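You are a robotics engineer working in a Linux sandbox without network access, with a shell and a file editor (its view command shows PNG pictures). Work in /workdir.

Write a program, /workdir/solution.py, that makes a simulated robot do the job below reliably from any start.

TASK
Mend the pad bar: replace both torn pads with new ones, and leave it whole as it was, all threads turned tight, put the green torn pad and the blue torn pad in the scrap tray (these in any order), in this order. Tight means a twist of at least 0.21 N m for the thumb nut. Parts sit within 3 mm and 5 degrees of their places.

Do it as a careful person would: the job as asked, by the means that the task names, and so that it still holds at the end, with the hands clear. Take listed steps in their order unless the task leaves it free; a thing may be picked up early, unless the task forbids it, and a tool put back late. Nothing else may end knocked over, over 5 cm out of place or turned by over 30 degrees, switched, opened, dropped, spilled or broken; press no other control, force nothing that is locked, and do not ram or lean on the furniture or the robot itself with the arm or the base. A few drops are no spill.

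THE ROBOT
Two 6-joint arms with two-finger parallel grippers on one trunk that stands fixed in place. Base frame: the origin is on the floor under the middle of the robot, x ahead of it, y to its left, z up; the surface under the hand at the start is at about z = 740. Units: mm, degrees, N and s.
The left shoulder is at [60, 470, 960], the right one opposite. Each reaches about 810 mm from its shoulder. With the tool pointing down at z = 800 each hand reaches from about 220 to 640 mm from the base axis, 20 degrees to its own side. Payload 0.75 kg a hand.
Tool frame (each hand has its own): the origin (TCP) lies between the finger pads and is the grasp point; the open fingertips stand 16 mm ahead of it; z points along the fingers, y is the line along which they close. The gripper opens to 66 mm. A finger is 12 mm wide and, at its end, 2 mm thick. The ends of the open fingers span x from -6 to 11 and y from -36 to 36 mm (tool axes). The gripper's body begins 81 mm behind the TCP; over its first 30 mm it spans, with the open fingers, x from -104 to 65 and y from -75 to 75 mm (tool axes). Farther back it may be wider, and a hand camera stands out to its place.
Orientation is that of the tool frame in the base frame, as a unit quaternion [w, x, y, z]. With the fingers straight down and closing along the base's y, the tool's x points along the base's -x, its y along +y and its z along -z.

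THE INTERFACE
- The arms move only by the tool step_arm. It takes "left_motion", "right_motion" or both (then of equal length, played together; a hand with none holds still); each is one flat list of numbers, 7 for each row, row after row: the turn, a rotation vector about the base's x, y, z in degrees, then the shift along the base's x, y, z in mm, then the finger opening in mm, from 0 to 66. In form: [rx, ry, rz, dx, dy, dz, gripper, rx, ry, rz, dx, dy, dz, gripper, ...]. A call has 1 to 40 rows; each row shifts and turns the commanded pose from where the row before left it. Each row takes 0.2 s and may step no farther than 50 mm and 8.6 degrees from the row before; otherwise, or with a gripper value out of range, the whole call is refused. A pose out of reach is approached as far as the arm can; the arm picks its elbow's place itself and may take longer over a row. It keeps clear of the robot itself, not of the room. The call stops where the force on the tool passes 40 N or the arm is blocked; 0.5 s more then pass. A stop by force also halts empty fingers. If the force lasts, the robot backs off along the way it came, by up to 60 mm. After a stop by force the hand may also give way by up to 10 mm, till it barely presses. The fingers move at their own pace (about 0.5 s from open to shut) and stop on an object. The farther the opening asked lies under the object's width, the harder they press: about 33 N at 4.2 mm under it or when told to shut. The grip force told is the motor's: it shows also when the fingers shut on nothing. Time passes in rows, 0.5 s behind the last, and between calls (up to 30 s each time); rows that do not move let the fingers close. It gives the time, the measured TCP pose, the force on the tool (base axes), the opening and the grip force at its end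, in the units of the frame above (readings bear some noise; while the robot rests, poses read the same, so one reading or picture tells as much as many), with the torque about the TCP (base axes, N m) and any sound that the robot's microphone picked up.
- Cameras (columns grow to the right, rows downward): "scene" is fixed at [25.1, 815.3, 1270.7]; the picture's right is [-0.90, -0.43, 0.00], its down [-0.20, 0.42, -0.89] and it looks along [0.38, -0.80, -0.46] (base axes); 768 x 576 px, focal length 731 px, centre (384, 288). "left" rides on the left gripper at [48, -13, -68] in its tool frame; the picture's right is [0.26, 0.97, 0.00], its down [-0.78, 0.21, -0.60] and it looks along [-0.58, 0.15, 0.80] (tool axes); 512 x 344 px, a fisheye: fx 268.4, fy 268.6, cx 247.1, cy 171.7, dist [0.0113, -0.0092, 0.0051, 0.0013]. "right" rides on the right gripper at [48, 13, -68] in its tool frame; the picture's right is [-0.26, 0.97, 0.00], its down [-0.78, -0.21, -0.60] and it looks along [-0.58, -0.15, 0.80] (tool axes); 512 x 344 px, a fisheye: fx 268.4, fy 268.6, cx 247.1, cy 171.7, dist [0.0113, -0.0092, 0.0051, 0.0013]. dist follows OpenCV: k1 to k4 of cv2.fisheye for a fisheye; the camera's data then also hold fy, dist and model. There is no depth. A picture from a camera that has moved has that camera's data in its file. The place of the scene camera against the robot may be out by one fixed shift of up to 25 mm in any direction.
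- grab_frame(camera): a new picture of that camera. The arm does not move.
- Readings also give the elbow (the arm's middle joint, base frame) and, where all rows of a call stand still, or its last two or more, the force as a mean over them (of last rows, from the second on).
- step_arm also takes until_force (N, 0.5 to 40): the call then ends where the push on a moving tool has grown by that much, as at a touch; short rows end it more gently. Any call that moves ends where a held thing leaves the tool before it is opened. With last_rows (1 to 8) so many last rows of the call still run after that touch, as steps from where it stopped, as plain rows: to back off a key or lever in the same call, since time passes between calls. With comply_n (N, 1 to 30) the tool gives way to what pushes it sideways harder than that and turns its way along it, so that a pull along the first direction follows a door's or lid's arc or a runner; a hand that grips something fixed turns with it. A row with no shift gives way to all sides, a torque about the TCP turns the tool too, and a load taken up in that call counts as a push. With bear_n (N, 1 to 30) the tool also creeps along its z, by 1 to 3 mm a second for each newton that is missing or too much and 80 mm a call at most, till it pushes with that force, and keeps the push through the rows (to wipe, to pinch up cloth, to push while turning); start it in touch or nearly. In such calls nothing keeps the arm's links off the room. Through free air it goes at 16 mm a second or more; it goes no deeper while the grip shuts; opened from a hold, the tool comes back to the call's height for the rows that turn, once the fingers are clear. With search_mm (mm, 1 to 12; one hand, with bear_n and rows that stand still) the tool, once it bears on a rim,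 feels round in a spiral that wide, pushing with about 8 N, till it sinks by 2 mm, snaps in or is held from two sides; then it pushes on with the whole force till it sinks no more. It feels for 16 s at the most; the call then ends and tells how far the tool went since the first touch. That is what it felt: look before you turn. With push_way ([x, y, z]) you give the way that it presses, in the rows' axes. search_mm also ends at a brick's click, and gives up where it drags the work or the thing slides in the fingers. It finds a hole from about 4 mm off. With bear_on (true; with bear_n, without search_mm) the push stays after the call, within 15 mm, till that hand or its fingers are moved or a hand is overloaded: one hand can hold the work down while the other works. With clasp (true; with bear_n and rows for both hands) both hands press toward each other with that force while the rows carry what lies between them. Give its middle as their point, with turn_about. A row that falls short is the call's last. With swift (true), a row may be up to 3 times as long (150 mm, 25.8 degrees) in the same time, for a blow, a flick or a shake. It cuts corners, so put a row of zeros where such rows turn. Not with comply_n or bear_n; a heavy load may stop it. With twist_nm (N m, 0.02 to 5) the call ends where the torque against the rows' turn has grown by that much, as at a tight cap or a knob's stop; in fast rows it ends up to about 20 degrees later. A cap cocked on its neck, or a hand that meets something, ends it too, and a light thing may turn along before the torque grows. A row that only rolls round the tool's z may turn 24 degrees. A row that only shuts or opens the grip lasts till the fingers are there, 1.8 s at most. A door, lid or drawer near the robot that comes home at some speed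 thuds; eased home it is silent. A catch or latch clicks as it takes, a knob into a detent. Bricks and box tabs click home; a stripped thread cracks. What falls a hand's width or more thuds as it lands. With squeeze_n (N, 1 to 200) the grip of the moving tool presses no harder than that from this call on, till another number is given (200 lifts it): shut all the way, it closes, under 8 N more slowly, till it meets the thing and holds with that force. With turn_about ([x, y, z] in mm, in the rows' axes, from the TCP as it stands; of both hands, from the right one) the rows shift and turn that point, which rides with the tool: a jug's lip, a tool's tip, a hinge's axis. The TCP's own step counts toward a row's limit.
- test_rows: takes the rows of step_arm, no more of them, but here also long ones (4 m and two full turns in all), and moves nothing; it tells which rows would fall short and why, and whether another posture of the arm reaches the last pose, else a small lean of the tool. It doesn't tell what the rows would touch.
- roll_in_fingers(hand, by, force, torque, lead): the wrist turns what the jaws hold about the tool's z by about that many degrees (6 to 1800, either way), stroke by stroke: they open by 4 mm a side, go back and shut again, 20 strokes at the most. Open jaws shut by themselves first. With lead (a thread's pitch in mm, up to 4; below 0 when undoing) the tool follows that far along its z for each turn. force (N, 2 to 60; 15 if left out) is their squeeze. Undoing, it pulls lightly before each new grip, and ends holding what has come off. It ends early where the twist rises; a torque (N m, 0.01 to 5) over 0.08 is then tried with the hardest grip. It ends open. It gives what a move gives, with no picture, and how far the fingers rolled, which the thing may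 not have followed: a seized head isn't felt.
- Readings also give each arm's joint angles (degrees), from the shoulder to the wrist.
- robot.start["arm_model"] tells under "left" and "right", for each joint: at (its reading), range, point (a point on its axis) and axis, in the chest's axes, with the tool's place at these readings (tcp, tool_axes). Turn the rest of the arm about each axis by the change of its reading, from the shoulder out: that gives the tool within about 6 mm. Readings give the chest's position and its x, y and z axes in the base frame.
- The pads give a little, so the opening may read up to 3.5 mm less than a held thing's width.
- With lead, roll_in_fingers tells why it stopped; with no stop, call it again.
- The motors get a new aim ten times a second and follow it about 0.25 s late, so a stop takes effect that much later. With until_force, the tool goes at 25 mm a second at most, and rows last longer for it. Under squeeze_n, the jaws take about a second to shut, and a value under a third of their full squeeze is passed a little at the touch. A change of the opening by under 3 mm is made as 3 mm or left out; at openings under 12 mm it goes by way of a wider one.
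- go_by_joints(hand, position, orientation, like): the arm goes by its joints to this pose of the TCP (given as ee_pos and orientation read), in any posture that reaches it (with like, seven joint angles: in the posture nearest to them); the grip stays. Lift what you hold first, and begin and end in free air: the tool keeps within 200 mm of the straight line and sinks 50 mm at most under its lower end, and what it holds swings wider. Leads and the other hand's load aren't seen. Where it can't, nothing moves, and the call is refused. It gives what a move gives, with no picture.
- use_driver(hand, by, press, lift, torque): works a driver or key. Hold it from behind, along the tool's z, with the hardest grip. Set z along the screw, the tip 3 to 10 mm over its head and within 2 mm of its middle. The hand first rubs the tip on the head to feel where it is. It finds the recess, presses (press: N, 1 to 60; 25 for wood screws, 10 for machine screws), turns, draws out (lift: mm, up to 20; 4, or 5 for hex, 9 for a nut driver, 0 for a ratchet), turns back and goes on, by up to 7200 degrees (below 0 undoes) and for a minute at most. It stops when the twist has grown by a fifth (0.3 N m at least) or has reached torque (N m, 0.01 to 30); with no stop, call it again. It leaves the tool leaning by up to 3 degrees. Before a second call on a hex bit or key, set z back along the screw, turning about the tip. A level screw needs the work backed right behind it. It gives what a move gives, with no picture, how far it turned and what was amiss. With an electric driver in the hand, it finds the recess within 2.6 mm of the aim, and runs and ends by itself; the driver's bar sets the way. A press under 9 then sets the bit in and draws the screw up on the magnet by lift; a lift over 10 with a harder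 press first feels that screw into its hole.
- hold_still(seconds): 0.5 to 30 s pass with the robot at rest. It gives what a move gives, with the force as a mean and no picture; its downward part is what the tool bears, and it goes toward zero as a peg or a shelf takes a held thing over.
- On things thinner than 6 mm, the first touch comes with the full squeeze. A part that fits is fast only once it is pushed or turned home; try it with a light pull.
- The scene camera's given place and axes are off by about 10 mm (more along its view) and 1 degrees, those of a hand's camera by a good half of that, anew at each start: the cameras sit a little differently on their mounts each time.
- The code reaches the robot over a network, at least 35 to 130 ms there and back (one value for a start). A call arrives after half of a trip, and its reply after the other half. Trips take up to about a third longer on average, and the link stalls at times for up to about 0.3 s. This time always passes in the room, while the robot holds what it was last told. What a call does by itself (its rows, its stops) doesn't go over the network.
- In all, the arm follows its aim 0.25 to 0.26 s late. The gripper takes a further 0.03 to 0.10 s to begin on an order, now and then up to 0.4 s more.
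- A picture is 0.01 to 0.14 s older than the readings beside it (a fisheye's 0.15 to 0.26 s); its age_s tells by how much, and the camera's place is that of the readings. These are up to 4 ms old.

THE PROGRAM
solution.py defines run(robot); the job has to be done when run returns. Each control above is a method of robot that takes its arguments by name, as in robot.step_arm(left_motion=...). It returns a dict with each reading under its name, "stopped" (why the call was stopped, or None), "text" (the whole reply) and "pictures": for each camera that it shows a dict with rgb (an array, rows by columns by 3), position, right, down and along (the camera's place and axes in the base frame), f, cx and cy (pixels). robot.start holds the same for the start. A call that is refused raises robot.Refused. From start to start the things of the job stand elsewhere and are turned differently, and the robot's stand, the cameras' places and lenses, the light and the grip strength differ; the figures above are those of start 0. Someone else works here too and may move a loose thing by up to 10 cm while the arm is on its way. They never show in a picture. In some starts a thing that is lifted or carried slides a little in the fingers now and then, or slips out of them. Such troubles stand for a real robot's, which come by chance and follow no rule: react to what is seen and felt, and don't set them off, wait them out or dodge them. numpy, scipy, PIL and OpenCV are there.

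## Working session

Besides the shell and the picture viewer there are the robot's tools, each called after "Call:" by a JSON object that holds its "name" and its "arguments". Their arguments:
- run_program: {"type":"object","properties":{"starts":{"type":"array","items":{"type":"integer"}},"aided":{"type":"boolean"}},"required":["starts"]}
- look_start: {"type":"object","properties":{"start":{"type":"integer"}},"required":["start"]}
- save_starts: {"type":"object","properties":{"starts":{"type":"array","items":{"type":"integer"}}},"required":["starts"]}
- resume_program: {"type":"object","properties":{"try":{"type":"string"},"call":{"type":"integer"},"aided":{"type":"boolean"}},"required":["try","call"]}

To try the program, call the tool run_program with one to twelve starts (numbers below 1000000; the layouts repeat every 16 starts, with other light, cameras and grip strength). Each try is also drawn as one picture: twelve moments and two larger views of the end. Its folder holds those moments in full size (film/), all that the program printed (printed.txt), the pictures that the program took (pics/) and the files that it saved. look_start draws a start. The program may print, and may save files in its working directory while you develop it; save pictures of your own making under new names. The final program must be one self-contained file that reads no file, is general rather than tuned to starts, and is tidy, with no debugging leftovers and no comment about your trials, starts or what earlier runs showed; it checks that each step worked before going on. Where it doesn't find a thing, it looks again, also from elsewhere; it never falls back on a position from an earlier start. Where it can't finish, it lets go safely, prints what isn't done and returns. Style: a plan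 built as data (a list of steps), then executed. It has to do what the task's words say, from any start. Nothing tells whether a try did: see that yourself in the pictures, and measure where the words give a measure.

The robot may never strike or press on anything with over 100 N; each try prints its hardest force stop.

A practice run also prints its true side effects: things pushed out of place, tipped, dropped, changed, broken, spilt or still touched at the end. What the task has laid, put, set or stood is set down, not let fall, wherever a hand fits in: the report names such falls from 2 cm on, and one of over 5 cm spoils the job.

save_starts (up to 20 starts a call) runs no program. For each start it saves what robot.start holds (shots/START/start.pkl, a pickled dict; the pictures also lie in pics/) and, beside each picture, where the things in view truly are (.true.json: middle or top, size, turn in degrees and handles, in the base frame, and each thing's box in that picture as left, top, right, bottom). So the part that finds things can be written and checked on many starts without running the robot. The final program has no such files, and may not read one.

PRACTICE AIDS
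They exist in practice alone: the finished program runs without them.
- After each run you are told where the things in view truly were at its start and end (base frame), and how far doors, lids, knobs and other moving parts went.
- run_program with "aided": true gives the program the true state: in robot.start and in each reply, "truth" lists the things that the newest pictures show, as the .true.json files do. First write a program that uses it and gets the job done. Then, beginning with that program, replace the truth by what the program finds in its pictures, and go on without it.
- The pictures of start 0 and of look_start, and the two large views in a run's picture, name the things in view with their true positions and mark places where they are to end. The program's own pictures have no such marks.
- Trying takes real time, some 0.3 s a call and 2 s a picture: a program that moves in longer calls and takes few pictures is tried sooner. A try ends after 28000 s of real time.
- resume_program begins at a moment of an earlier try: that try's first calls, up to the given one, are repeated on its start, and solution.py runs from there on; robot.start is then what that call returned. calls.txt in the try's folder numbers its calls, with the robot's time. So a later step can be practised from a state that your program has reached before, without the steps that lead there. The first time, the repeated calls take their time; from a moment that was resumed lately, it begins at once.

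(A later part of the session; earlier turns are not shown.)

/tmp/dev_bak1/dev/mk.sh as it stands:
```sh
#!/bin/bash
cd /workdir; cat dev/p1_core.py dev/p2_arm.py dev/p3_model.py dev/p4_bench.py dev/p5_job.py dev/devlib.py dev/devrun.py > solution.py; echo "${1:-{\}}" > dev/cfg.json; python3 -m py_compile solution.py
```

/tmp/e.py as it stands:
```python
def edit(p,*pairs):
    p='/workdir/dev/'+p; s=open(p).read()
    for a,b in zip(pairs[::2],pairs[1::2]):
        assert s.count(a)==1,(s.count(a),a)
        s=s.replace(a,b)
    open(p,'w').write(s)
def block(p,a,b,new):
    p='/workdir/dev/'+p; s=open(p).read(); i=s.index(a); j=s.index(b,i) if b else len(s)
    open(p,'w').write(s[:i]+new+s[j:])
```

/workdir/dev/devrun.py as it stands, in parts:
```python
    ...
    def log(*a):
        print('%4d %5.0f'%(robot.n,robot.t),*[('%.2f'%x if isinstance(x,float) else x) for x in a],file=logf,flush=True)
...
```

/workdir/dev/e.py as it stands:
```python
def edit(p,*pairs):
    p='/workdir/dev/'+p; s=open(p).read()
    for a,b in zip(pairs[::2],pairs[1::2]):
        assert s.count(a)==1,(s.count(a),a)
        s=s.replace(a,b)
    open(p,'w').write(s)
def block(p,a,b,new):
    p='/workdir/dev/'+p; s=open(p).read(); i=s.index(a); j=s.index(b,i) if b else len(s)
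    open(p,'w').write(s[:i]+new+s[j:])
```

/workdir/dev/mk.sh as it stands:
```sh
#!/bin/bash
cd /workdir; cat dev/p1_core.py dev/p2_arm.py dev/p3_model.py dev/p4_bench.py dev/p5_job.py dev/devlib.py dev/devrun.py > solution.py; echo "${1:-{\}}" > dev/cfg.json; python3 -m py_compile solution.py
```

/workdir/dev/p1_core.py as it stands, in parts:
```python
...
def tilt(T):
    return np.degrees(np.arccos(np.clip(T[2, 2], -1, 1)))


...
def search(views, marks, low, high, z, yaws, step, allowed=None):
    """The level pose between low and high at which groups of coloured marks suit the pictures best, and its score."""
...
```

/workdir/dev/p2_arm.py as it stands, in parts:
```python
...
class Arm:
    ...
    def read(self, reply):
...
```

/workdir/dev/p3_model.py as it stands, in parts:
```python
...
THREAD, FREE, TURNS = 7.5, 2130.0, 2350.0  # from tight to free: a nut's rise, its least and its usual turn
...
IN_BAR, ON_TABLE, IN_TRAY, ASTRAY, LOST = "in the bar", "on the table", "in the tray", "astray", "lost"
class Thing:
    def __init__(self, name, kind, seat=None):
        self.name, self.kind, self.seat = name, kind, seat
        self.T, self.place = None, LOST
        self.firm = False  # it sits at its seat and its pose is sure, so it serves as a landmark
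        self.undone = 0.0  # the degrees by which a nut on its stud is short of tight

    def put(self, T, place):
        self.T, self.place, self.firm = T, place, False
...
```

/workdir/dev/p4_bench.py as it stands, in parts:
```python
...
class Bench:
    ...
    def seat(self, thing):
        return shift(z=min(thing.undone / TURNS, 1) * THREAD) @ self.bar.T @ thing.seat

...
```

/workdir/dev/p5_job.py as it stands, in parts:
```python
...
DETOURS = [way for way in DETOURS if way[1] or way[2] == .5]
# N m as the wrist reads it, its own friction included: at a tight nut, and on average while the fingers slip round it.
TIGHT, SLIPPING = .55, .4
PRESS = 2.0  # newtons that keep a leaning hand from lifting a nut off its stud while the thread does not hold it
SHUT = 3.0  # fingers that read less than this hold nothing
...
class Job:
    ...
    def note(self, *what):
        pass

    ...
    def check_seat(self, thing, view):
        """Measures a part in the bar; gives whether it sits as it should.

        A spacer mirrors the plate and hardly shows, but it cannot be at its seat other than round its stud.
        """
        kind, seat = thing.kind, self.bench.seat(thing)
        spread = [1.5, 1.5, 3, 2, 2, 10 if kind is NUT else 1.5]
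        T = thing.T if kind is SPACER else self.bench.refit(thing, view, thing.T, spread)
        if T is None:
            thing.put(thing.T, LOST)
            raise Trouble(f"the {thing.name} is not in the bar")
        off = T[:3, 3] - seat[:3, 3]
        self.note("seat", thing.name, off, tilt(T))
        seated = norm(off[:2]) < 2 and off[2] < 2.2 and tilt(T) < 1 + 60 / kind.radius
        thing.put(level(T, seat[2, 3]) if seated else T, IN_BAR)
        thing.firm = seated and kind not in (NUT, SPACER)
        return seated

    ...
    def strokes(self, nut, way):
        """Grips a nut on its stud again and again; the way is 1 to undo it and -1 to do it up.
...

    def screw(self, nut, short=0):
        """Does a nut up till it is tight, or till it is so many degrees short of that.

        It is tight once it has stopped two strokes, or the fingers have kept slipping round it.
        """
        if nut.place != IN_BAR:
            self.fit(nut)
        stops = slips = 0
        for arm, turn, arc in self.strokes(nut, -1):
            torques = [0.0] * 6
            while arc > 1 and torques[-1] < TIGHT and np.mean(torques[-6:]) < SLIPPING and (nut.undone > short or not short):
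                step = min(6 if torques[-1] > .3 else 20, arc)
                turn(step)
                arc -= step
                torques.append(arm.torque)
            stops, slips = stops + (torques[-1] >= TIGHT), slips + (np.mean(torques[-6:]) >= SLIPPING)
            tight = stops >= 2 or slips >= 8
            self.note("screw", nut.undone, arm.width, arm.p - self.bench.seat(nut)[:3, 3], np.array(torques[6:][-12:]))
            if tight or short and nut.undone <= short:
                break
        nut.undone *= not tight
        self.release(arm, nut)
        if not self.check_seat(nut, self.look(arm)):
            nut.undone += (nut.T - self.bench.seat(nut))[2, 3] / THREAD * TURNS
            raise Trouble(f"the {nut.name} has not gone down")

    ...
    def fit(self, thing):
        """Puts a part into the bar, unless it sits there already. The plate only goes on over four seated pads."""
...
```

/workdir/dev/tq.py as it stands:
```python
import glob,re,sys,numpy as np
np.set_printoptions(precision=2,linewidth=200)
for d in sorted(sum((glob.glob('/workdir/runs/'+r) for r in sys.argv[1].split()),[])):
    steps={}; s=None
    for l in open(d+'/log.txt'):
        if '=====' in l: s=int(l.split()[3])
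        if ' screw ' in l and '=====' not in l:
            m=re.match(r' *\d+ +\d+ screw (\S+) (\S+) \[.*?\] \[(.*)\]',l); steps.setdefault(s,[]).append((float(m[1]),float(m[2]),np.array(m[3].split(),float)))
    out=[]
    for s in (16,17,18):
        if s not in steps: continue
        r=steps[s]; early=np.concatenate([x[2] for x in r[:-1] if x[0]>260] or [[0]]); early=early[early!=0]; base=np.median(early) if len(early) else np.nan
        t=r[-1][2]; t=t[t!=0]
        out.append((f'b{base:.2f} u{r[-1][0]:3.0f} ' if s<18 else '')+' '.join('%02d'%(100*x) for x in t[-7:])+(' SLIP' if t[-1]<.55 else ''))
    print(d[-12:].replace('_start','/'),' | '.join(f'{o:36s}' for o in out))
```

```bash
cd /workdir; cat dev/p4_bench.py
```

```text
# ---------------------------------------------------------------- what is where, and what can be reached

AREA = np.array([(150, -550), (850, 700)])  # the part of the table that is searched
CELL = 5
LEANS = (0, -8, 8, -14, 14, -20, 20, -26, 26, -32)
SLANT = 42  # the most that a hand slants, to right a thing that has fallen


def upward(hand):
    """The steepest way along which open fingers come and go."""
    way = Z - hand[:3, 1] * hand[2, 1]
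    return way / norm(way)


def effort(arm, hands, rise):
    """How unwelcome these poses are to an arm, which is least exact stretched out, folded up or twisted."""
    spans = hands[..., :3, 3] - HAND * hands[..., :3, 2] - arm.shoulder
    far, near = np.maximum(norm(spans, axis=-1), norm(spans + Z * rise, axis=-1)), norm(spans[..., :2], axis=-1)
    twisted = wrap(heading(hands[..., :3, 1]) - 90 - heading(spans))
    cost = (np.maximum(far - 500, 0) / 55) ** 2 + (np.maximum(320 - near, 0) / 55) ** 2 + (twisted / 130) ** 2
    elbow = np.arccos(np.minimum(norm(spans, axis=-1) / 610, 1)) - np.arctan2(spans[..., 2], near)
    forearm = spans * (1, 1, 0) * (np.cos(elbow) / near)[..., None] - Z * np.sin(elbow)[..., None]
    wrist = np.degrees(np.arccos(np.clip((forearm * hands[..., :3, 2]).sum(-1), -1, 1)))
    cost += (np.maximum(45 - wrist, 0) / 8) ** 2 + (np.maximum(STAND[0] + 90 - hands[..., 0, 3], 0) / 25) ** 2
    return np.where((far < REACH[1] - 1) & (near > REACH[0] + 1) & (abs(twisted) < 166), cost, np.inf)


def cheapest(costs, count=None):
    """The indices of the finite costs, the lowest first."""
    order = np.argsort(costs, axis=None)[:count]
    return zip(*np.unravel_index(order[np.isfinite(costs.flat[order])], costs.shape))


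def cover(clouds):
    """A chart of the table that marks the cells under each cloud of points."""
    chart = np.zeros((AREA[1] - AREA[0]) // CELL, np.uint8)
    for points in clouds:
        cells = np.rint((points[:, :2] - AREA[0]) / CELL).astype(np.int32)
        cv2.fillConvexPoly(chart, cv2.convexHull(cells[:, ::-1]), 1)
    return chart


def footprints(things):
    return cover(apply(thing.T, thing.kind.points) for thing in things)


def lookup(chart, points):
    cells = np.rint((points - AREA[0]) / CELL).astype(int).clip(0, np.subtract(chart.shape, 1))
    return chart[cells[..., 0], cells[..., 1]]


class Bench:
    """The things on the table: finding them in pictures, and choosing grasps and places for them."""

    def __init__(self, arms):
        self.arms = arms
        self.things = all_things()
        self.bar = self.things["bar"]
        self.floor = None  # the cells of the table on which nothing unknown stands
        self.kept = 0      # those that the small parts leave free for the plate
        self.whim = 0      # how much chance goes into the choice of a grasp, so that one that has failed is not repeated
        self.rng = np.random.default_rng(0)

    def standing(self, *left_out):
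        left_out += tuple(arm.load for arm in self.arms)
        return [thing for thing in self.things.values() if thing.place != LOST and thing not in left_out]

    def bodies(self, *left_out):
        return [body for thing in self.standing(*left_out) for body in thing.bodies()]

    def seat(self, thing):
        return shift(z=min(thing.undone / TURNS, 1) * THREAD) @ self.bar.T @ thing.seat

    def room(self, points, *left_out):
        """How far the points keep from the table, the robot's stand and the berths of the things."""
        return min([points[:, 2].min() - TABLE_Z, np.maximum(points[:, 0] - AREA[0, 0], points[:, 2] - STAND[1] + 30).min()]
                   + [clearance(points, thing.bodies()) - thing.kind.berth for thing in self.standing(*left_out)])

    # ---- finding

    def landmarks(self, view):
        """The bodies whose places are sure, and all others."""
        firm = [thing for thing in self.standing() if thing.firm]
        return [body for thing in firm for body in thing.bodies()], self.bodies(*firm) + view.held()

    def localise(self, view, *options):
        """Corrects the arm that took the picture by the parts of the bar that it shows."""
        return view.arm.localise(view, *self.landmarks(view), *options)

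    def flex(self, view):
        """The motion from where a hand is read to where the bar shows it. In contact, an arm bends beyond its motors."""
        fit = fit_bodies([view], *self.landmarks(view), view.hand[:3, 3], [3, 3, 3, 1, 1, 1], (20, 10, 5, 3, 3))
        self.note("flex", self.bar, 0, fit)
        if fit.found < 30 or fit.share < .3:
            raise Trouble("the bar is not to be seen")
        return inv(fit.D)

    def align(self, views):
        """Ties an arm, however wrong it may be so far, to the whole bar; gives how many of the pictures showed that."""
        def sight(view):
            return search([view.update().expect([])], BASE.marks, *AREA, TABLE_Z, range(-45, 46, 3), 4)

        count = 0
        for view in sorted(views, key=lambda view: -sight(view)[1]):
            T, score = sight(view)
            if score > .45 and self.bar.T is None:
                for thing in self.things.values():
                    if thing.seat is not None and not thing.name.startswith("new"):
                        thing.T, thing.place, thing.firm = T @ thing.seat, IN_BAR, True
            if score > .45 and view.arm.doubt is DOUBT:
                view.arm.realign(self.bar.T @ inv(T))
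                T = self.bar.T
            guesses = [self.bar.T @ inv(T)] * int(score > .45) + [np.eye(4)] * (view.arm.doubt is not DOUBT)
            count += any(self.localise(view, (15, 15, 10, 5, 3, 3), guess) for guess in guesses)
        return count

    def recentre(self):
        """Moves all that is reckoned so that the shoulders lie as near as can be to their given places."""
        given, found = np.array([(arm.points[1], arm.shoulder) for arm in self.arms]).transpose(1, 0, 2) * (1, 1, 0)
        D = shift(*given.mean(0)) @ yawed(heading(given[0] - given[1]) - heading(found[0] - found[1])) @ shift(*-found.mean(0))
        for arm in self.arms:
            arm.realign(D)
        for thing in self.standing():
            thing.T = D @ thing.T

    def sight(self, thing, views, low, high):
        """The pose between low and high in which a thing that stands on the table suits the pictures best, and its score."""
        kind = thing.kind
        taken = footprints([other for other in self.standing(thing) if kind.radius < other.kind.radius * 1.1])
        return search([view.update().expect(self.bodies(thing)) for view in views], kind.marks, low, high, TABLE_Z,
                      kind.yaws(np.degrees(kind.grain / kind.radius)), kind.grain, lambda cells: 1 - lookup(taken, cells))

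    def find(self, thing, views, within=None):
        """Finds a thing that stands on the table, anywhere or within so far of where it was."""
        kind = thing.kind
        T, score = self.sight(thing, views, *(AREA if within is None else (thing.T[:2, 3] - within, thing.T[:2, 3] + within)))
        prior = [2 * kind.grain, 2 * kind.grain, 2, .5, .5, 3 * np.degrees(kind.grain / kind.radius)]
        fit = fit_bodies(views, thing.bodies(T), self.bodies(thing) + views[0].held(), T[:3, 3], prior, (8, 5, 3, 3))
        self.note("find", thing, score, fit)
        if score < .45 or fit.found < 15 or fit.share < .3:
            return False
        self.stand(thing, fit.D @ T)
        return True

    def stand(self, thing, T):
        """Takes it that a thing stands on the table at about T. What is in the tray goes with it."""
        T = level(T if thing.T is None else thing.kind.nearest(T, thing.T), TABLE_Z)
        for other in self.standing() if thing.kind is TRAY else ():
            if other.place == IN_TRAY:
                other.T = T @ inv(thing.T) @ other.T
        thing.put(T, ON_TABLE)

    def judge(self, thing, T):
        """Takes it that a thing lies at T, and sets down what sort of place that is."""
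        if thing.kind is TRAY or tilt(T) < 5 and T[2, 3] < TABLE_Z + 4 and not self.in_tray(T):
            return self.stand(thing, T)
        off = gap(thing.kind.nearest(self.bar.T @ thing.seat, T), T)
        turn = tilt(T) if thing.kind is NUT else norm(off[3:])
        if norm(off[:2]) < 5 and turn < 2 + 300 / thing.kind.radius and abs(off[2]) < thing.kind.entry + 10:
            return thing.put(T, IN_BAR)
        scrapped = thing.name.startswith("torn") and self.in_tray(T) and T[2, 3] < TABLE_Z + 35
        thing.put(T, IN_TRAY if scrapped else ASTRAY)

    def blots(self, thing, views, low, high):
        """Upright poses at the three spots within reach that speak most for the thing's colours."""
        cells, skin = plane(low, high, 3), thing.kind.skin(self.rng)
        points = np.insert(cells, 2, TABLE_Z + thing.kind.height / 2, axis=2).reshape(-1, 3)
        tally = sum(votes(view, points, skin, partial(lookup, self.floor)).max(0) for view in views)
        tally *= np.any([norm((points - arm.shoulder)[:, :2], axis=1) < REACH[1] + 50 for arm in self.arms], 0)
        tally = cv2.GaussianBlur(np.maximum(tally, 0).reshape(cells.shape[:2]), (0, 0), thing.kind.grain).ravel()
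        for _ in range(3):
            spot = points[tally.argmax()]
            tally[norm(points - spot, axis=1) < 40] = -1
            yield shift(*spot[:2], TABLE_Z)

    def guesses(self, thing, views, low, high):
        """Poses in which the thing's colours suit the pictures: a few each upright, upside down and turned anyhow."""
        kind, rng = thing.kind, self.rng
        low, high = np.r_[low, TABLE_Z - 4], np.r_[high, TABLE_Z + STUD_TOP + kind.radius / 2 + 10]
        step = np.cbrt(np.prod(high - low) / 5e5)
        cells = np.stack(np.meshgrid(*(np.arange(a, b, step) for a, b in zip(low, high)), indexing="ij"), -1)
        shape, cells, skin, middle = cells.shape[:3], cells.reshape(-1, 3), kind.skin(rng), Z * kind.height / 2
        tallies = sum(votes(view, cells, skin, partial(lookup, self.floor)) for view in views) / len(views)
        tallies[:, cells[:, 2] < TABLE_Z - step / 2] = -1
        odds, size = np.maximum(tallies.max(0), 1e-3).astype(float) ** 4, kind.cloud[-1] - middle

        def score(poses):
            total = -poses[:, 2, 3] / 500
            for tally, points in zip(tallies, skin.values()):
                at = np.rint(((points - middle) @ poses[:, :3, :3].transpose(0, 2, 1) + poses[:, None, :3, 3] - low) / step)
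                total += tally[np.ravel_multi_index(np.moveaxis(at.astype(int), -1, 0), shape, mode="clip")].mean(1) / len(skin)
            return total

        for parts, tipping in (((0, 0, 1, 1), 0), ((1, 1, 0, 0), 0), ((1, 1, 1, 1), 1)):
            poses = np.tile(np.eye(4), (12000, 1, 1))
            poses[:, :3, :3] = Rotation.from_quat(rng.normal(size=(len(poses), 4)) * parts).as_matrix()
            poses[:, :3, 3] = rng.choice(cells, len(poses), p=odds / odds.sum())
            turns = np.array([tipping, tipping, 1]) / np.sqrt(size @ size - size ** 2)
            poses = climb(score, poses[np.argsort(-score(poses))[:200]], turns, rng) @ shift(*-middle)
            for _ in range(3 + tipping):
                for T in poses[:1]:
                    yield kind.nearest(T, thing.T)
                    poses = poses[[norm(gap(T, kind.nearest(other, T)) / np.repeat([5, 15], 3)) > 1 for other in poses]]

    def can_rest(self, thing, T):
        """Whether a thing can lie at T: not in the table or another thing, not in the air, and a spacer not on its rim."""
        kind, points, others = thing.kind, apply(T, thing.kind.points), self.bodies(thing)
        low = points[:, 2].min() - TABLE_Z
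        if min(low, clearance(points, others)) < -4.5 or clearance(apply(T, [Z * kind.height * .6]), others) < 0:
            return False
        propped = clearance(apply(T, kind.cloud), self.bodies(thing, self.things["leaflet"])) < 5
        return propped or low < 4.5 and not (kind is SPACER and 12 < tilt(T) < 78)

    def rank(self, thing, views, poses):
        """Poses near these at which the thing can lie, one for each place, with how well the pictures show them; the best first."""
        kind, finds, others = thing.kind, [], self.bodies(thing) + views[0].held()
        for T in poses:
            turn, flat = 3 + 150 / kind.radius, np.isclose(tilt(T), (0, 180, *kind.tips), atol=.1).any()
            prior = [3, 3, 3, 1, 1, turn] if flat else [3, 3, 3, turn, turn, turn]
            fit = fit_bodies(views, thing.bodies(T), others, apply(T, Z * kind.height / 2), prior, (6, 4, 3, 3))
            self.note("  guess", thing, tilt(T), fit)
            if fit.found >= 15 and fit.share > .4 and self.can_rest(thing, fit.D @ T):
                finds.append((fit.found * fit.share ** 2 * (1.3 if flat else 1), kind.nearest(fit.D @ T, thing.T)))
        finds.sort(key=lambda find: -find[0])
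        return [(merit, T) for i, (merit, T) in enumerate(finds) if all(norm(gap(T, U)[:3]) > 35 for _, U in finds[:i])]

    def discover(self, thing, views, within=None):
        """The ranked poses of a thing that may lie anyhow and on anything, from pictures taken from several sides."""
        if len(views) < 2:
            return []
        kind, views = thing.kind, [view.update().expect(self.bodies(thing)) for view in views]
        low, high = AREA if within is None else thing.middle[:2] + np.c_[list(BOTH)] * (within + kind.radius)
        low = np.array([min(max(low[0], STAND[0]), high[0] - 20), low[1]])
        poses = [thing.T, self.sight(thing, views, low, high)[0]]
        if kind.grips:
            poses += [*self.blots(thing, views, low, high), *self.guesses(thing, views, low, high)]
        return self.rank(thing, views, poses + [lie for T in poses[:6] for lie in kind.tipped(T)])

    def refit(self, thing, view, T, spread, axes=np.eye(3)):
        """The pose near T at which a picture shows the thing, or None. The spread is given along these axes."""
        axes = np.kron(np.eye(2), axes)
        prior = axes @ np.diag(np.square(spread)) @ axes.T
        starts = [T @ yawed(yaw) for yaw in ((0, 15, -15, 30) if thing.kind is NUT else [0])]
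        pivot = apply(T, Z * thing.kind.pinch[2])
        spans = (20, 12, 6, 3, 3) if view.arm.load else (10, 5, 3, 3)
        hold = view.arm.hold if view.arm.load is thing else None
        others = self.bodies(thing) + (view.held() if hold is None else [])
        fit, T = max(((fit_bodies([view], thing.bodies(start, hold), others, pivot, prior, spans), start)
                      for start in starts), key=lambda pair: pair[0].share)
        self.note("refit", thing, 0, fit)
        return fit.D @ T if fit.found >= 12 and fit.share > .45 else None

    def note(self, *what):
        pass

    def map_floor(self, views):
        like, shown = layer([view.update().expect([]) for view in views], plane(*AREA, CELL), TABLE_Z, "table")
        seen = ((like * shown).max(0) > .5).astype(np.uint8)
        known = cv2.dilate(footprints(self.standing()), np.ones((9, 9)))
        self.floor = cv2.morphologyEx(seen | known, cv2.MORPH_CLOSE, np.ones((3, 3)))
        self.floor[[0, -1]] = self.floor[:, [0, -1]] = 0

    def vacant(self, view, thing, T):
        """Whether a picture shows bare table round a place for the thing. What is not bare is taken off the map."""
        near = cv2.dilate(cover([apply(T, thing.kind.points)]), np.ones((7, 7))) > 0
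        u, shown = view.expect([]).shows(np.c_[plane(*AREA, CELL)[near], np.full(near.sum(), TABLE_Z)])
        covered = shown & (cast(view, self.bodies(), u)[0] < 0) & (view.suits(u, COLOUR["table"]) < .1)
        self.note("vacant", thing, float(covered.sum()), None)
        if covered.sum() > 12:
            self.floor[near] &= ~covered
        return covered.sum() <= 12

    # ---- choosing

    def rise(self, thing, T):
        """How far a thing has to be lifted straight up from T to be free."""
        return 10 + (thing.kind.entry if T[2, 3] > TABLE_Z + BASE_TOP - 5 else 0)

    def opening(self, thing, T):
        """How far the fingers open round a thing at T: in the tray, no farther than needed."""
        return thing.kind.width[1] + 5 if self.in_tray(T) else thing.kind.opening

    def allows(self, arm, thing, T, G):
        """Whether the hand fits round the thing at T in the grasp G, and can come and go."""
        hands = [shift(z=z) @ T @ G for z in (0, self.rise(thing, T))]
        points = np.vstack([hand_points(hand, self.opening(thing, T)) for hand in hands])
        return self.room(points, thing) > 0 and all(arm.posture(hand) is not None for hand in hands)

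    def ways(self, thing, poses, start=None):
        """(cost, arm, grasp, pose) for each grasp that suits the thing at one of the poses and at start, cheapest first."""
        grasps, leans = zip(*((thing.kind.grasp(yaw, lean), lean) for yaw, lean in product(thing.kind.grips, LEANS)))
        grasps = np.array(grasps)[:, None]
        costs = np.abs(leans)[:, None] / 7
        for ends in [poses] if start is None else [poses, [start]]:
            costs = costs + [effort(arm, np.array(ends) @ grasps, self.rise(thing, ends[0])) for arm in self.arms]
        costs, wanted = costs + self.rng.uniform(0, self.whim, (*costs.shape[:2], 1)), {}
        for a, g, i in cheapest(costs):
            arm, G = self.arms[a], grasps[g, 0]
            if (a, g) not in wanted:
                wanted[a, g] = start is None or self.allows(arm, thing, start, G)
            if wanted[a, g] and self.allows(arm, thing, poses[i], G):
                wanted[a, g] = False
                yield costs[a, g, i], arm, G, poses[i]

    def onward(self, thing, goals):
        """The best ways to take a thing to one of the goals, wherever it may come from."""
        return [way[:3] for way in islice(self.ways(thing, goals), 12)]

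    def spot(self, arm, thing, G, onward):
        """The cost and pose of a free place for the thing in the grasp G, where one of the onward ways can take it up."""
        kind = thing.kind
        taken = footprints(self.standing(thing)) | (self.kept if kind in (NUT, SPACER) else 0)
        space = cv2.distanceTransform(self.floor & ~taken, cv2.DIST_L2, 5) * CELL
        cells, turns = plane(*AREA, 3 * CELL).reshape(-1, 2), np.arange(-180, 180, 15)
        spots = np.repeat([[yawed(heading(thing.T[:3, 0]) + turn)] for turn in turns], len(cells), 1)
        spots[..., :2, 3], spots[..., 2, 3] = cells, TABLE_Z
        sole = kind.cloud[kind.cloud[:, 2] == 0]
        margin = np.array([lookup(space, cells[:, None] + sole @ T[:2, :3].T).min(1) for T in spots[:, 0]])
        costs = np.where(margin < 15, np.inf, (np.maximum(50 - margin, 0) / 17) ** 2) + effort(arm, spots @ G, 10) / 2
        costs += (norm(cells - thing.T[:2, 3], axis=1) + abs(turns[:, None]) * (1 + kind.radius / 60)) / (150 - kind.radius / 2)
        costs += self.rng.uniform(0, self.whim, len(cells))
        far = {hand: norm(cells - hand.shoulder[:2], axis=1) for hand in self.arms}
        # Where both hands reach is kept free for passing things over.
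        shared = np.clip(REACH[1] + 90 + kind.radius / 2 - far[self.arms[1 - self.arms.index(arm)]], 0, 120) / 25
        costs = costs + [cost + effort(taker, spots @ grasp, 10) / 2 + (np.maximum(far[taker] - 520, 0) / 35) ** 2
                         + shared * (taker is arm) for cost, taker, grasp in onward]
        for leeway, fine in ((12, 0), (3, 4)):
            for way, turn, cell in cheapest(costs, 600):
                if all(self.allows(hand, thing, shift(*off) @ spots[turn, cell], grasp)
                       for off, (hand, grasp) in product(ring(leeway, 0, 4), [(arm, G), onward[way][1:]])):
                    return costs[way, turn, cell] + fine, spots[turn, cell]
        return np.inf, None

    def route(self, thing, goals):
        """The arm, grasp and end of the thing's next move toward one of the goals; with none, to any free place."""
        for _, *way in self.ways(thing, goals, thing.T) if goals else ():
            return way
        onward, best = self.onward(thing, goals) if goals else [], (np.inf,)
        for count, (cost, arm, G, _) in enumerate(self.ways(thing, [thing.T]) if onward or not goals else ()):
            if cost + 1 + count > best[0]:
                break
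            more, spot = self.spot(arm, thing, G, onward or [(0, arm, G)])
            if cost + more < best[0]:
                best = cost + more, arm, G, spot
        if best[0] == np.inf:
            thing.place = ASTRAY if thing.place == ON_TABLE else thing.place
            raise Trouble(f"no hand can move the {thing.name}")
        return best[1:]

    def rescue(self, thing):
        """The arm and grasp for a thing that lies astray. The plate can also be taken by a web between its holes."""
        kind = thing.kind
        yaws, ys = ((0, 90, 180, 270), (0, -64, 64)) if kind is PLATE else (kind.grips, [0])
        grasps = np.array([shift(y=y) @ kind.grasp(yaw, lean) for y, yaw, lean in product(ys, yaws, range(-180, 180, 10))])
        hands = thing.T @ grasps
        hands[:, 2, 3] += [np.clip(TABLE_Z - hand_points(hand, kind.opening)[:, 2].min(), 0, 6) for hand in hands]
        slant, against = (np.degrees(np.arccos(np.clip(-T[:, 2, 2], -1, 1))) for T in (hands, grasps))
        costs = np.where(slant > SLANT, np.inf, slant / 12 + against / 30 + np.maximum(against - SLANT, 0) / 8)
        costs += abs(hands[:, 2, 1]) * 6 + (abs(grasps[:, 1, 3]) / 25 + abs(grasps[:, 1, 1]) if kind is PLATE else 0)
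        costs = costs + [effort(arm, hands, 30) + self.rng.uniform(0, self.whim, len(hands)) for arm in self.arms]
        best = (np.inf,)
        for a, g in cheapest(costs, 150):
            arm, way = self.arms[a], [shift(*upward(hands[g]) * far) @ hands[g] for far in (0, 12, 25)]
            points = np.vstack([hand_points(hand, kind.opening) for hand in way])
            room = min(self.room(points, thing), clearance(points, thing.bodies()) - 1)
            cost = costs[a, g] + max(3 - room, 0)
            if room > -4 and cost < best[0] and all(arm.posture(hand) is not None for hand in way):
                best = cost, arm, inv(thing.T) @ hands[g]
        if best[0] == np.inf:
            thing.place = LOST
            raise Trouble(f"no hand gets at the {thing.name}")
        return best[1:]

    def landing(self, arm):
        """A free pose on the table for an arm's load, tipped only where the hand cannot slant enough to right it."""
        thing, G = arm.load, inv(arm.hold)
        axis, against = np.cross(Z, G[:3, 2]), 180 - tilt(G)
        for slant, onward in product((SLANT, 30, 15), (self.onward(thing, self.seats(thing)), [])):
            lie = pose(rot(axis / (norm(axis) + 1e-9) * max(against - slant, 0)))
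            lie = shift(z=-apply(lie, thing.kind.points)[:, 2].min()) @ lie
            grasp = shift(z=max(1 - hand_points(lie @ G, thing.kind.opening)[:, 2].min(), 0)) @ lie @ G
            spot = self.spot(arm, thing, grasp, onward or [(0, arm, grasp)])[1]
            if spot is not None:
                return spot @ lie
        raise Trouble(f"there is no place for the {thing.name}")

    def keep_place(self, thing):
        """Chooses a place for the thing, and keeps small parts off that and off the way there."""
        ends = thing.T, self.route(thing, [])[2]
        self.kept = cover([np.vstack([apply(T, thing.kind.points) for T in ends])])

    def seats(self, thing):
        """The thing's seat, at each turn at which it fits there. The plate keeps its way round."""
        step = {PLATE.period: 360, 0: 30}.get(thing.kind.period, thing.kind.period if thing.kind is not NUT else 30)
        return [self.seat(thing) @ yawed(yaw) for yaw in range(0, 360, step)]

    def tray_places(self, thing):
        """Free poses in the tray, as low as a hand gets there; in an empty tray, they leave room for another pad."""
        tray = self.things["tray"]
        inside = [other for other in self.standing(thing, tray) if other.place == IN_TRAY]
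        bodies = [body for other in inside + [tray] for body in other.bodies()]
        places = [tray.T @ shift(x, y, TRAY_FLOOR) @ yawed(yaw) for x, y, yaw in
                  product(range(-44, 45, 11), range(-22, 23, 11), range(0, 90, 15)) if inside or abs(x) > 30]
        sides = thing.kind.cloud[thing.kind.cloud[:, 2] > 5]
        places = [T @ yawed(yaw) for T in places if clearance(apply(T, sides), bodies) > 7 for yaw in range(0, 360, 90)]
        for height in (0, 8, 16, 24):
            goals = [shift(z=height) @ T for T in places]
            if goals and next(self.ways(thing, goals), None):
                return goals
        raise Trouble(f"no hand gets the {thing.name} into the tray")

    def in_tray(self, T):
        return (abs((inv(self.things["tray"].T) @ T)[:2, 3]) < (66, 41)).all()

    def sweep(self, nut):
        """How to turn a nut on its stud: the arm, its lean, and the lowest yaw and the width of a stroke."""
        seat, best = self.bar.T @ nut.seat, (np.inf,)
        for lean, arm in product([lean for lean in LEANS if lean <= 0], self.arms):
            middle = heading(seat[:3, 3] - arm.shoulder)
            at = shift(*seat[:3, 3])
            for arc in (300, 240, 180, 120, 60) if lean == 0 else (120, 60):
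                grasps = [NUT.grasp(middle + turn, lean) for turn in np.linspace(-arc / 2 - 5, arc / 2 + 5, arc // 20 + 1)]
                cost = effort(arm, at @ grasps, 15).max() - (arc / 260) ** 2 + abs(lean) / 5 + 60 / arc
                if cost < best[0] and all(self.allows(arm, nut, at, G) for G in grasps):
                    best = cost, arm, lean, middle - arc / 2, arc
        if best[0] == np.inf:
            raise Trouble(f"no hand can turn the {nut.name}")
        return best[1:]
```

```bash
cd /workdir; grep -il crack runs/*/calls.txt runs/*/printed.txt | head; python3 dev/tq.py '057*'; grep -E 'screw|YAW|=====' runs/057_start170/log.txt | sed -n '/===== 17/,$p' | cut -c1-170 | tail -42; head -c 600 runs/056_start170/calls.txt; cat runs/056_start170/printed.txt
```

```text
057/161 b0.16 u 13 61                        | b0.18 u117 51 66                     | 53 67                               
057/162 b0.12 u 39 43 52 66                  | b0.18 u115 65                        | 42 34 69                            
057/163 b0.15 u  0 56                        | b0.12 u145 64                        | 53 71                               
057/168 b0.15 u 58 33 51 65                  | b0.09 u138 48 65                     | 50 62                               
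057/170 b0.13 u  0 70                        | b0.01 u 57 59                        | 66                                  
057/173 b0.15 u 45 54 39 55                  | b0.11 u148 57                        | 50 48 70                            
057/179 b0.15 u 60 73                        | b0.12 u148 67                        | 67                                  
057/184 b0.14 u 48 21 68                     | b0.09 u152 56                        | 39 59                               
057/186 b0.14 u 57 61                        | b0.04 u 77 35 59                     | 75                                  
057/202 b0.13 u  0 55                        | b0.03 u  0 46 56                     | 50 69                               
1085  1619 ===== 17 screw right nut
1093  1634 screw 762.84 29.90 [-1.4   1.75 17.85] [0.03]
1099  1642 screw 702.84 29.90 [-1.41  2.36 20.49] [-0.01  0.02 -0.02]
1106  1653 screw 642.84 29.70 [-1.43  3.04 15.47] [-0.02 -0.04 -0.01]
1112  1661 screw 582.84 29.90 [-0.99  1.03 20.08] [0.   0.04 0.01]
1119  1672 screw 522.84 29.90 [-1.15  0.55 19.75] [ 0.14  0.02 -0.01]
1127  1684 screw 462.84 29.90 [-0.97 -0.05 20.98] [0.1  0.09 0.07]
1134  1694 screw 402.84 29.70 [-1.66  2.7  15.75] [ 0.05 -0.09 -0.04]
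1141  1704 screw 342.84 29.50 [-1.15  0.66 18.48] [ 0.07  0.07 -0.03]
1141  1704 YAW 39.00 hand 16
1148  1715 screw 282.84 29.30 [-1.19  1.68 18.12] [ 0.12 -0.02  0.01]
1148  1715 YAW -23.00 hand 16
1155  1725 screw 222.84 29.30 [-1.36  2.19 16.92] [0.05 0.02 0.1 ]
1155  1725 YAW -84.00 hand 16
1163  1737 screw 162.84 29.90 [-1.09  0.27 17.16] [0.26 0.29 0.46]
1163  1737 YAW -105.00 hand 17
1169  1746 screw 136.84 29.50 [-2.48  0.98 16.84] [0.48 0.57]
1169  1746 YAW -105.00 hand 51
1179  1758 screw 76.84 29.90 [-1.12  0.57 17.86] [0.52 0.52 0.39 0.27 0.47 0.45]
1179  1758 YAW -105.00 hand 17
1183  1764 screw 56.84 29.20 [-2.89  0.69 19.99] [0.59]
1183  1764 YAW -105.00 hand 57
1188  1769 ===== 18 screw left nut
1199  1790 screw 0 29.50 [-0.37 -1.58 19.44] [0.55 0.61]
1199  1790 YAW 41.00 hand 166
1204  1796 screw 0 29.20 [ 0.13 -0.88 18.15] [0.66]
1204  1796 YAW 41.00 hand -159
1209  1801 ===== 19 screw right nut
1219  1817 screw 0 29.90 [-0.65  1.24 18.95] [0.52 0.42 0.42]
1219  1817 YAW -105.00 hand 17
1228  1828 screw 0 29.90 [-0.75  1.69 18.57] [0.53 0.45 0.39 0.29 0.51 0.5 ]
1228  1828 YAW -105.00 hand 16
1238  1841 screw 0 29.50 [-0.64  0.98 15.58] [0.46 0.51 0.39 0.33 0.22 0.52]
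1238  1841 YAW -105.00 hand 17
1248  1854 screw 0 29.20 [-0.65 -0.02 15.38] [0.49 0.47 0.38 0.3  0.5  0.35]
1248  1854 YAW -105.00 hand 16
1259  1868 screw 0 29.30 [ 0.76 -3.82 19.77] [0.54 0.51 0.35 0.31 0.27 0.57]
1259  1868 YAW -105.00 hand 17
1269  1880 screw 0 29.70 [-0.31 -0.2  17.41] [0.46 0.5  0.41 0.27 0.5  0.44]
1269  1880 YAW -105.00 hand 16
1278  1893 screw 0 29.00 [-0.43  0.22 16.13] [0.45 0.53 0.29 0.55]
1278  1893 YAW -105.00 hand 25
1 5.2 s step_arm
2 6.0 s go_by_joints
3 10.6 s step_arm
4 11.3 s go_by_joints
5 14.5 s step_arm
6 15.3 s go_by_joints
7 16.5 s step_arm
8 17.3 s step_arm
9 17.3 s grab_frame
10 18.8 s step_arm
11 19.6 s step_arm
12 19.6 s grab_frame
13 21.1 s step_arm
14 21.9 s step_arm
15 21.9 s grab_frame
16 24.5 s step_arm
17 25.3 s go_by_joints
18 25.4 s grab_frame
19 27.6 s step_arm
20 28.4 s go_by_joints
21 28.5 s grab_frame
22 30.7 s step_arm
23 31.5 s go_by_joints
24 31.7 s grab_frame
25 34.1 s step_arm
26 34.9 s go_by_joints
27 35.0 s grab_frame
28 37.6 s step_arm
29 38.4 s go_by_joints
30 38.5 s grabfit new blue pad: the left arm stopped: the force on the tool passed its limit at 40 N (the readings are from after the stop)
screw right nut: the left arm stopped: the force on the tool passed its limit at 40 N (the readings are from after the stop)
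screw right nut: the left arm stopped: the force on the tool passed its limit at 40 N (the readings are from after the stop)
The pad bar is mended and the torn pads are in the scrap tray.
```

```bash
cd /workdir; python3 - <<'E'
import glob,re,numpy as np
np.set_printoptions(precision=2,suppress=True,linewidth=220)
rows=[]
for f in sorted(glob.glob('runs/0[45]*/log.txt')):
    S={}
    for l in open(f):
        if '=====' in l: s=int(l.split()[3]); continue
        m=re.match(r' *\d+ +\d+ screw (\S+) (\S+) \[.*?\] \[(.*)\]',l)
        if m: S.setdefault(s,[]).append((float(m[1]),np.array(m[3].split(),float)))
    for s,r in S.items():
        t=[x[1] for x in r if x[0]>300]
        if t:
            t=np.concatenate(t); t=t[t!=0]
            if len(t): rows.append((f.split('/')[1],s,len(t),np.median(t),t.max(),(t>.35).sum()))
print(len(rows),'calls; readings',sum(r[2] for r in rows))
print('medians',np.percentile([r[3] for r in rows],[0,10,50,90,100]),'max',np.percentile([r[4] for r in rows],[50,90,97,100]))
for r in sorted(rows,key=lambda r:-r[4])[:14]: print(r)
E
```

```text
Traceback (most recent call last):
  File "<stdin>", line 7, in <module>
ValueError: invalid literal for int() with base 10: 'drop'
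```

```bash
cd /workdir; cat > dev/fr.py <<'E'
import glob,re,sys,numpy as np
np.set_printoptions(precision=2,suppress=True,linewidth=220)
rows=[]
for f in sorted(glob.glob(f'/workdir/runs/{sys.argv[1]}*/log.txt')):
    S={}; s=0
    for l in open(f):
        m=re.search(r'===== (\d+)',l)
        if m: s=int(m[1]); continue
        m=re.match(r' *\d+ +\d+ screw (\S+) (\S+) \[.*?\] \[(.*)\]',l)
        if m: S.setdefault(s,[]).append((float(m[1]),np.array(m[3].split(),float)))
    for s,r in S.items():
        t=[x[1] for x in r if x[0]>300]
        if t:
            t=np.concatenate(t); t=t[t!=0]
            if len(t): rows.append((f.split('/')[3],s,len(t),round(np.median(t),2),t.max(),(t>.35).sum()))
print(len(rows),'calls; readings',sum(r[2] for r in rows))
print('medians',np.percentile([r[3] for r in rows],[0,10,50,90,100]),'max',np.percentile([r[4] for r in rows],[50,90,97,100]))
for r in sorted(rows,key=lambda r:-r[4])[:16]: print(*r)
E
python3 dev/fr.py '0[45]'
```

```text
157 calls; readings 10317
medians [0.02 0.1  0.14 0.18 0.22] max [0.21 0.25 0.27 0.28]
044_start68 17 12 0.19 0.28 0
044_start76 16 72 0.18 0.28 0
051_start143 16 72 0.19 0.28 0
053_start41 17 12 0.18 0.28 0
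053_start44 16 72 0.16 0.28 0
042_start58 14 80 0.1 0.27 0
052_start108 16 72 0.17 0.27 0
052_start108 17 12 0.22 0.27 0
052_start124 17 12 0.2 0.27 0
053_start34 17 12 0.18 0.27 0
050_start124 16 72 0.21 0.26 0
051_start108 16 72 0.16 0.26 0
051_start131 17 70 0.15 0.26 0
052_start124 16 72 0.18 0.26 0
052_start134 16 72 0.14 0.26 0
044_start70 16 72 0.12 0.25 0
```

```bash
cd /workdir; cp dev/p[1-6]_*.py dev/bak/; python3 - <<'E'
exec(open('dev/e.py').read())
edit('p5_job.py',
'''# N m as the wrist reads it, its own friction included: at a tight nut, and on average while the fingers slip round it.
TIGHT, SLIPPING = .55, .4
''','''# N m beyond the wrist's own friction: as a nut begins to bind, on average while the fingers slip round it, and when it is tight.
BINDING, SLIPPING, TIGHT = .15, .28, .4
''',
'tilt(T) < 1 + 60 / kind.radius','tilt(T) < 1.5 + 50 / kind.radius')
block('p5_job.py','    def screw(self, nut, short=0):','        nut.undone *= not tight','''    def wind(self, nut, arm, turn, arc):
        """Does a nut up by one stroke; gives what share that has in showing it tight.

        A tight nut stops the stroke, or the fingers slip round it, or its lobes push them aside.
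        """
        twists, start = [0.0] * 6, arm.T @ arm.hold
        while arc > 1:
            step = min(6 if twists[-1] > BINDING else 20, arc)
            turn(step)
            arc -= step
            twist = arm.torque - nut.drag
            twists.append(twist)
            self.note("      twist", twist, nut.drag, norm((arm.T @ arm.hold - start)[:2, 3]))
            if twist > TIGHT:
                return 1 / 2
            if np.mean(twists[-6:]) > SLIPPING:
                return 1 / 4
            if twist > BINDING and norm((arm.T @ arm.hold - start)[:2, 3]) > 4:
                return 1 / 8
            if twist < BINDING and nut.undone > TURNS / 4:
                nut.drag += twist / 10
        return 0

    def screw(self, nut, short=0):
        """Does a nut up till it is tight, or till it is so many degrees short of that."""
        if nut.place != IN_BAR:
            self.fit(nut)
        proof = 0
        for arm, turn, arc in self.strokes(nut, -1):
            proof += self.wind(nut, arm, turn, min(arc, nut.undone - short) if short else arc)
            self.note("screw", nut.undone, arm.width, arm.p - self.bench.seat(nut)[:3, 3], np.array([arm.torque]), proof)
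            if proof >= 1 or short and nut.undone < short + 2:
                break
''')
edit('p5_job.py','        nut.undone *= not tight','        nut.undone *= proof < 1')
edit('p3_model.py','''        self.undone = 0.0  # the degrees by which a nut on its stud is short of tight
''','''        self.undone = 0.0  # the degrees by which a nut on its stud is short of tight
        self.drag = .15    # the N m that the wrist reads while it turns that nut freely
''')
E
grep -n "def twist" -A6 dev/p1_core.py; sed -n '/def wind/,/the steps/p' dev/p5_job.py; cat dev/devlib.py | head -60
```

```text
56:def twist(x, pivot):
57-    """The motion that turns by x[3:] about pivot and then shifts by x[:3]."""
58-    R = rot(x[3:])
59-    return pose(R, pivot + np.asarray(x[:3]) - R @ pivot)
60-
61-
62-def gap(A, B):
    def wind(self, nut, arm, turn, arc):
        """Does a nut up by one stroke; gives what share that has in showing it tight.

        A tight nut stops the stroke, or the fingers slip round it, or its lobes push them aside.
        """
        twists, start = [0.0] * 6, arm.T @ arm.hold
        while arc > 1:
            step = min(6 if twists[-1] > BINDING else 20, arc)
            turn(step)
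            arc -= step
            twist = arm.torque - nut.drag
            twists.append(twist)
            self.note("      twist", twist, nut.drag, norm((arm.T @ arm.hold - start)[:2, 3]))
            if twist > TIGHT:
                return 1 / 2
            if np.mean(twists[-6:]) > SLIPPING:
                return 1 / 4
            if twist > BINDING and norm((arm.T @ arm.hold - start)[:2, 3]) > 4:
                return 1 / 8
            if twist < BINDING and nut.undone > TURNS / 4:
                nut.drag += twist / 10
        return 0

    def screw(self, nut, short=0):
        """Does a nut up till it is tight, or till it is so many degrees short of that."""
        if nut.place != IN_BAR:
            self.fit(nut)
        proof = 0
        for arm, turn, arc in self.strokes(nut, -1):
            proof += self.wind(nut, arm, turn, min(arc, nut.undone - short) if short else arc)
            self.note("screw", nut.undone, arm.width, arm.p - self.bench.seat(nut)[:3, 3], np.array([arm.torque]), proof)
            if proof >= 1 or short and nut.undone < short + 2:
                break
        nut.undone *= proof < 1
        self.release(arm, nut)
        if not self.check_seat(nut, self.look(arm)):
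            nut.undone += (nut.T - self.bench.seat(nut))[2, 3] / THREAD * TURNS
            raise Trouble(f"the {nut.name} has not gone down")

    # ---- the steps
import pickle, time
np.set_printoptions(precision=2, suppress=True, linewidth=200)
def draw(view, bodies, others=(), k=2):
    im = cv2.resize(np.ascontiguousarray(view.rgb[..., ::-1]), None, fx=k, fy=k, interpolation=cv2.INTER_CUBIC)
    if bodies:
        for u in view.pixel(visible_edges(view, list(bodies), list(others), 3)[0]):
            cv2.circle(im, tuple(np.rint((u + .5) * k - .5).astype(int)), 1, (255, 0, 255), -1)
    return im
class Spy:
    def __init__(s, robot, n=0): s.r = robot; s.n = n; s.start = robot.start; s.Refused = robot.Refused; s.last = None; s.truth = robot.start.get('truth'); s.t = robot.start.get('t', 0)
    def __getattr__(s, name):
        def call(**k):
            s.n += 1; r = getattr(s.r, name)(**k); s.last = r
            if name == 'grab_frame': s.truth = r.get('truth'); s.picture = r['pictures'][k['camera']]
            else:
                s.t = r.get('t', s.t)
                if r.get('stopped') and 'force' in r['stopped']: print('  (call',s.n,r['stopped'][:90],')')
            return r
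        return call
def brief(r,side='left'):
    return ' | '.join(l for l in r['text'].split('\n') if not l.startswith(('right_' if side=='left' else 'left_','chest')) and 'elbow' not in l and 'orient' not in l and 'joint' not in l)
def true_bar(robot):
    bar=np.array([t for t in robot.start['truth'] if t['name']=='clamp plate'][0]['centre']); B=shift(bar[0],bar[1],740)
    things=all_things()
    return B,[b for t in things.values() if t.seat is not None and not t.name.startswith('new') for b in t.bodies(B@t.seat)]
import glob
def world(job,run):
    for f in sorted(glob.glob(run+'/shot*.pkl')):
        for t in pickle.load(open(f,'rb'))['truth'] or []:
            if t['name']=='clamp plate': return shift(*t['centre'][:2],740)@inv(job.bench.bar.T)
TN={'plate':'clamp plate','spacer':'steel spacer','nut':'thumb nut'}
def true_of(thing,T,truth):
    name=TN.get(thing.name.split()[-1],'torn pad' if 'torn' in thing.name else 'silicone pad')
    c=apply(T,Z*thing.kind.height/2); ts=[t for t in truth or [] if t['name']==name and 'centre' in t]
    if not ts: return None
    t=min(ts,key=lambda t:norm(t['centre']-c)); return c-t['centre'],t
```

```bash
cd /workdir; python3 - <<'E'
exec(open('dev/e.py').read())
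s=open('dev/p5_job.py').read()
i=s.index('    def wind'); j=s.index('    def screw')
b=s[i:j].replace('twists','torques').replace('twist','torque')
open('dev/p5_job.py','w').write(s[:i]+b+s[j:])
print(b)
E
dev/mk.sh '{"yaw":1}'
```

```text
    def wind(self, nut, arm, turn, arc):
        """Does a nut up by one stroke; gives what share that has in showing it tight.

        A tight nut stops the stroke, or the fingers slip round it, or its lobes push them aside.
        """
        torques, start = [0.0] * 6, arm.T @ arm.hold
        while arc > 1:
            step = min(6 if torques[-1] > BINDING else 20, arc)
            turn(step)
            arc -= step
            torque = arm.torque - nut.drag
            torques.append(torque)
            self.note("      torque", torque, nut.drag, norm((arm.T @ arm.hold - start)[:2, 3]))
            if torque > TIGHT:
                return 1 / 2
            if np.mean(torques[-6:]) > SLIPPING:
                return 1 / 4
            if torque > BINDING and norm((arm.T @ arm.hold - start)[:2, 3]) > 4:
                return 1 / 8
            if torque < BINDING and nut.undone > TURNS / 4:
                nut.drag += torque / 10
        return 0
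```

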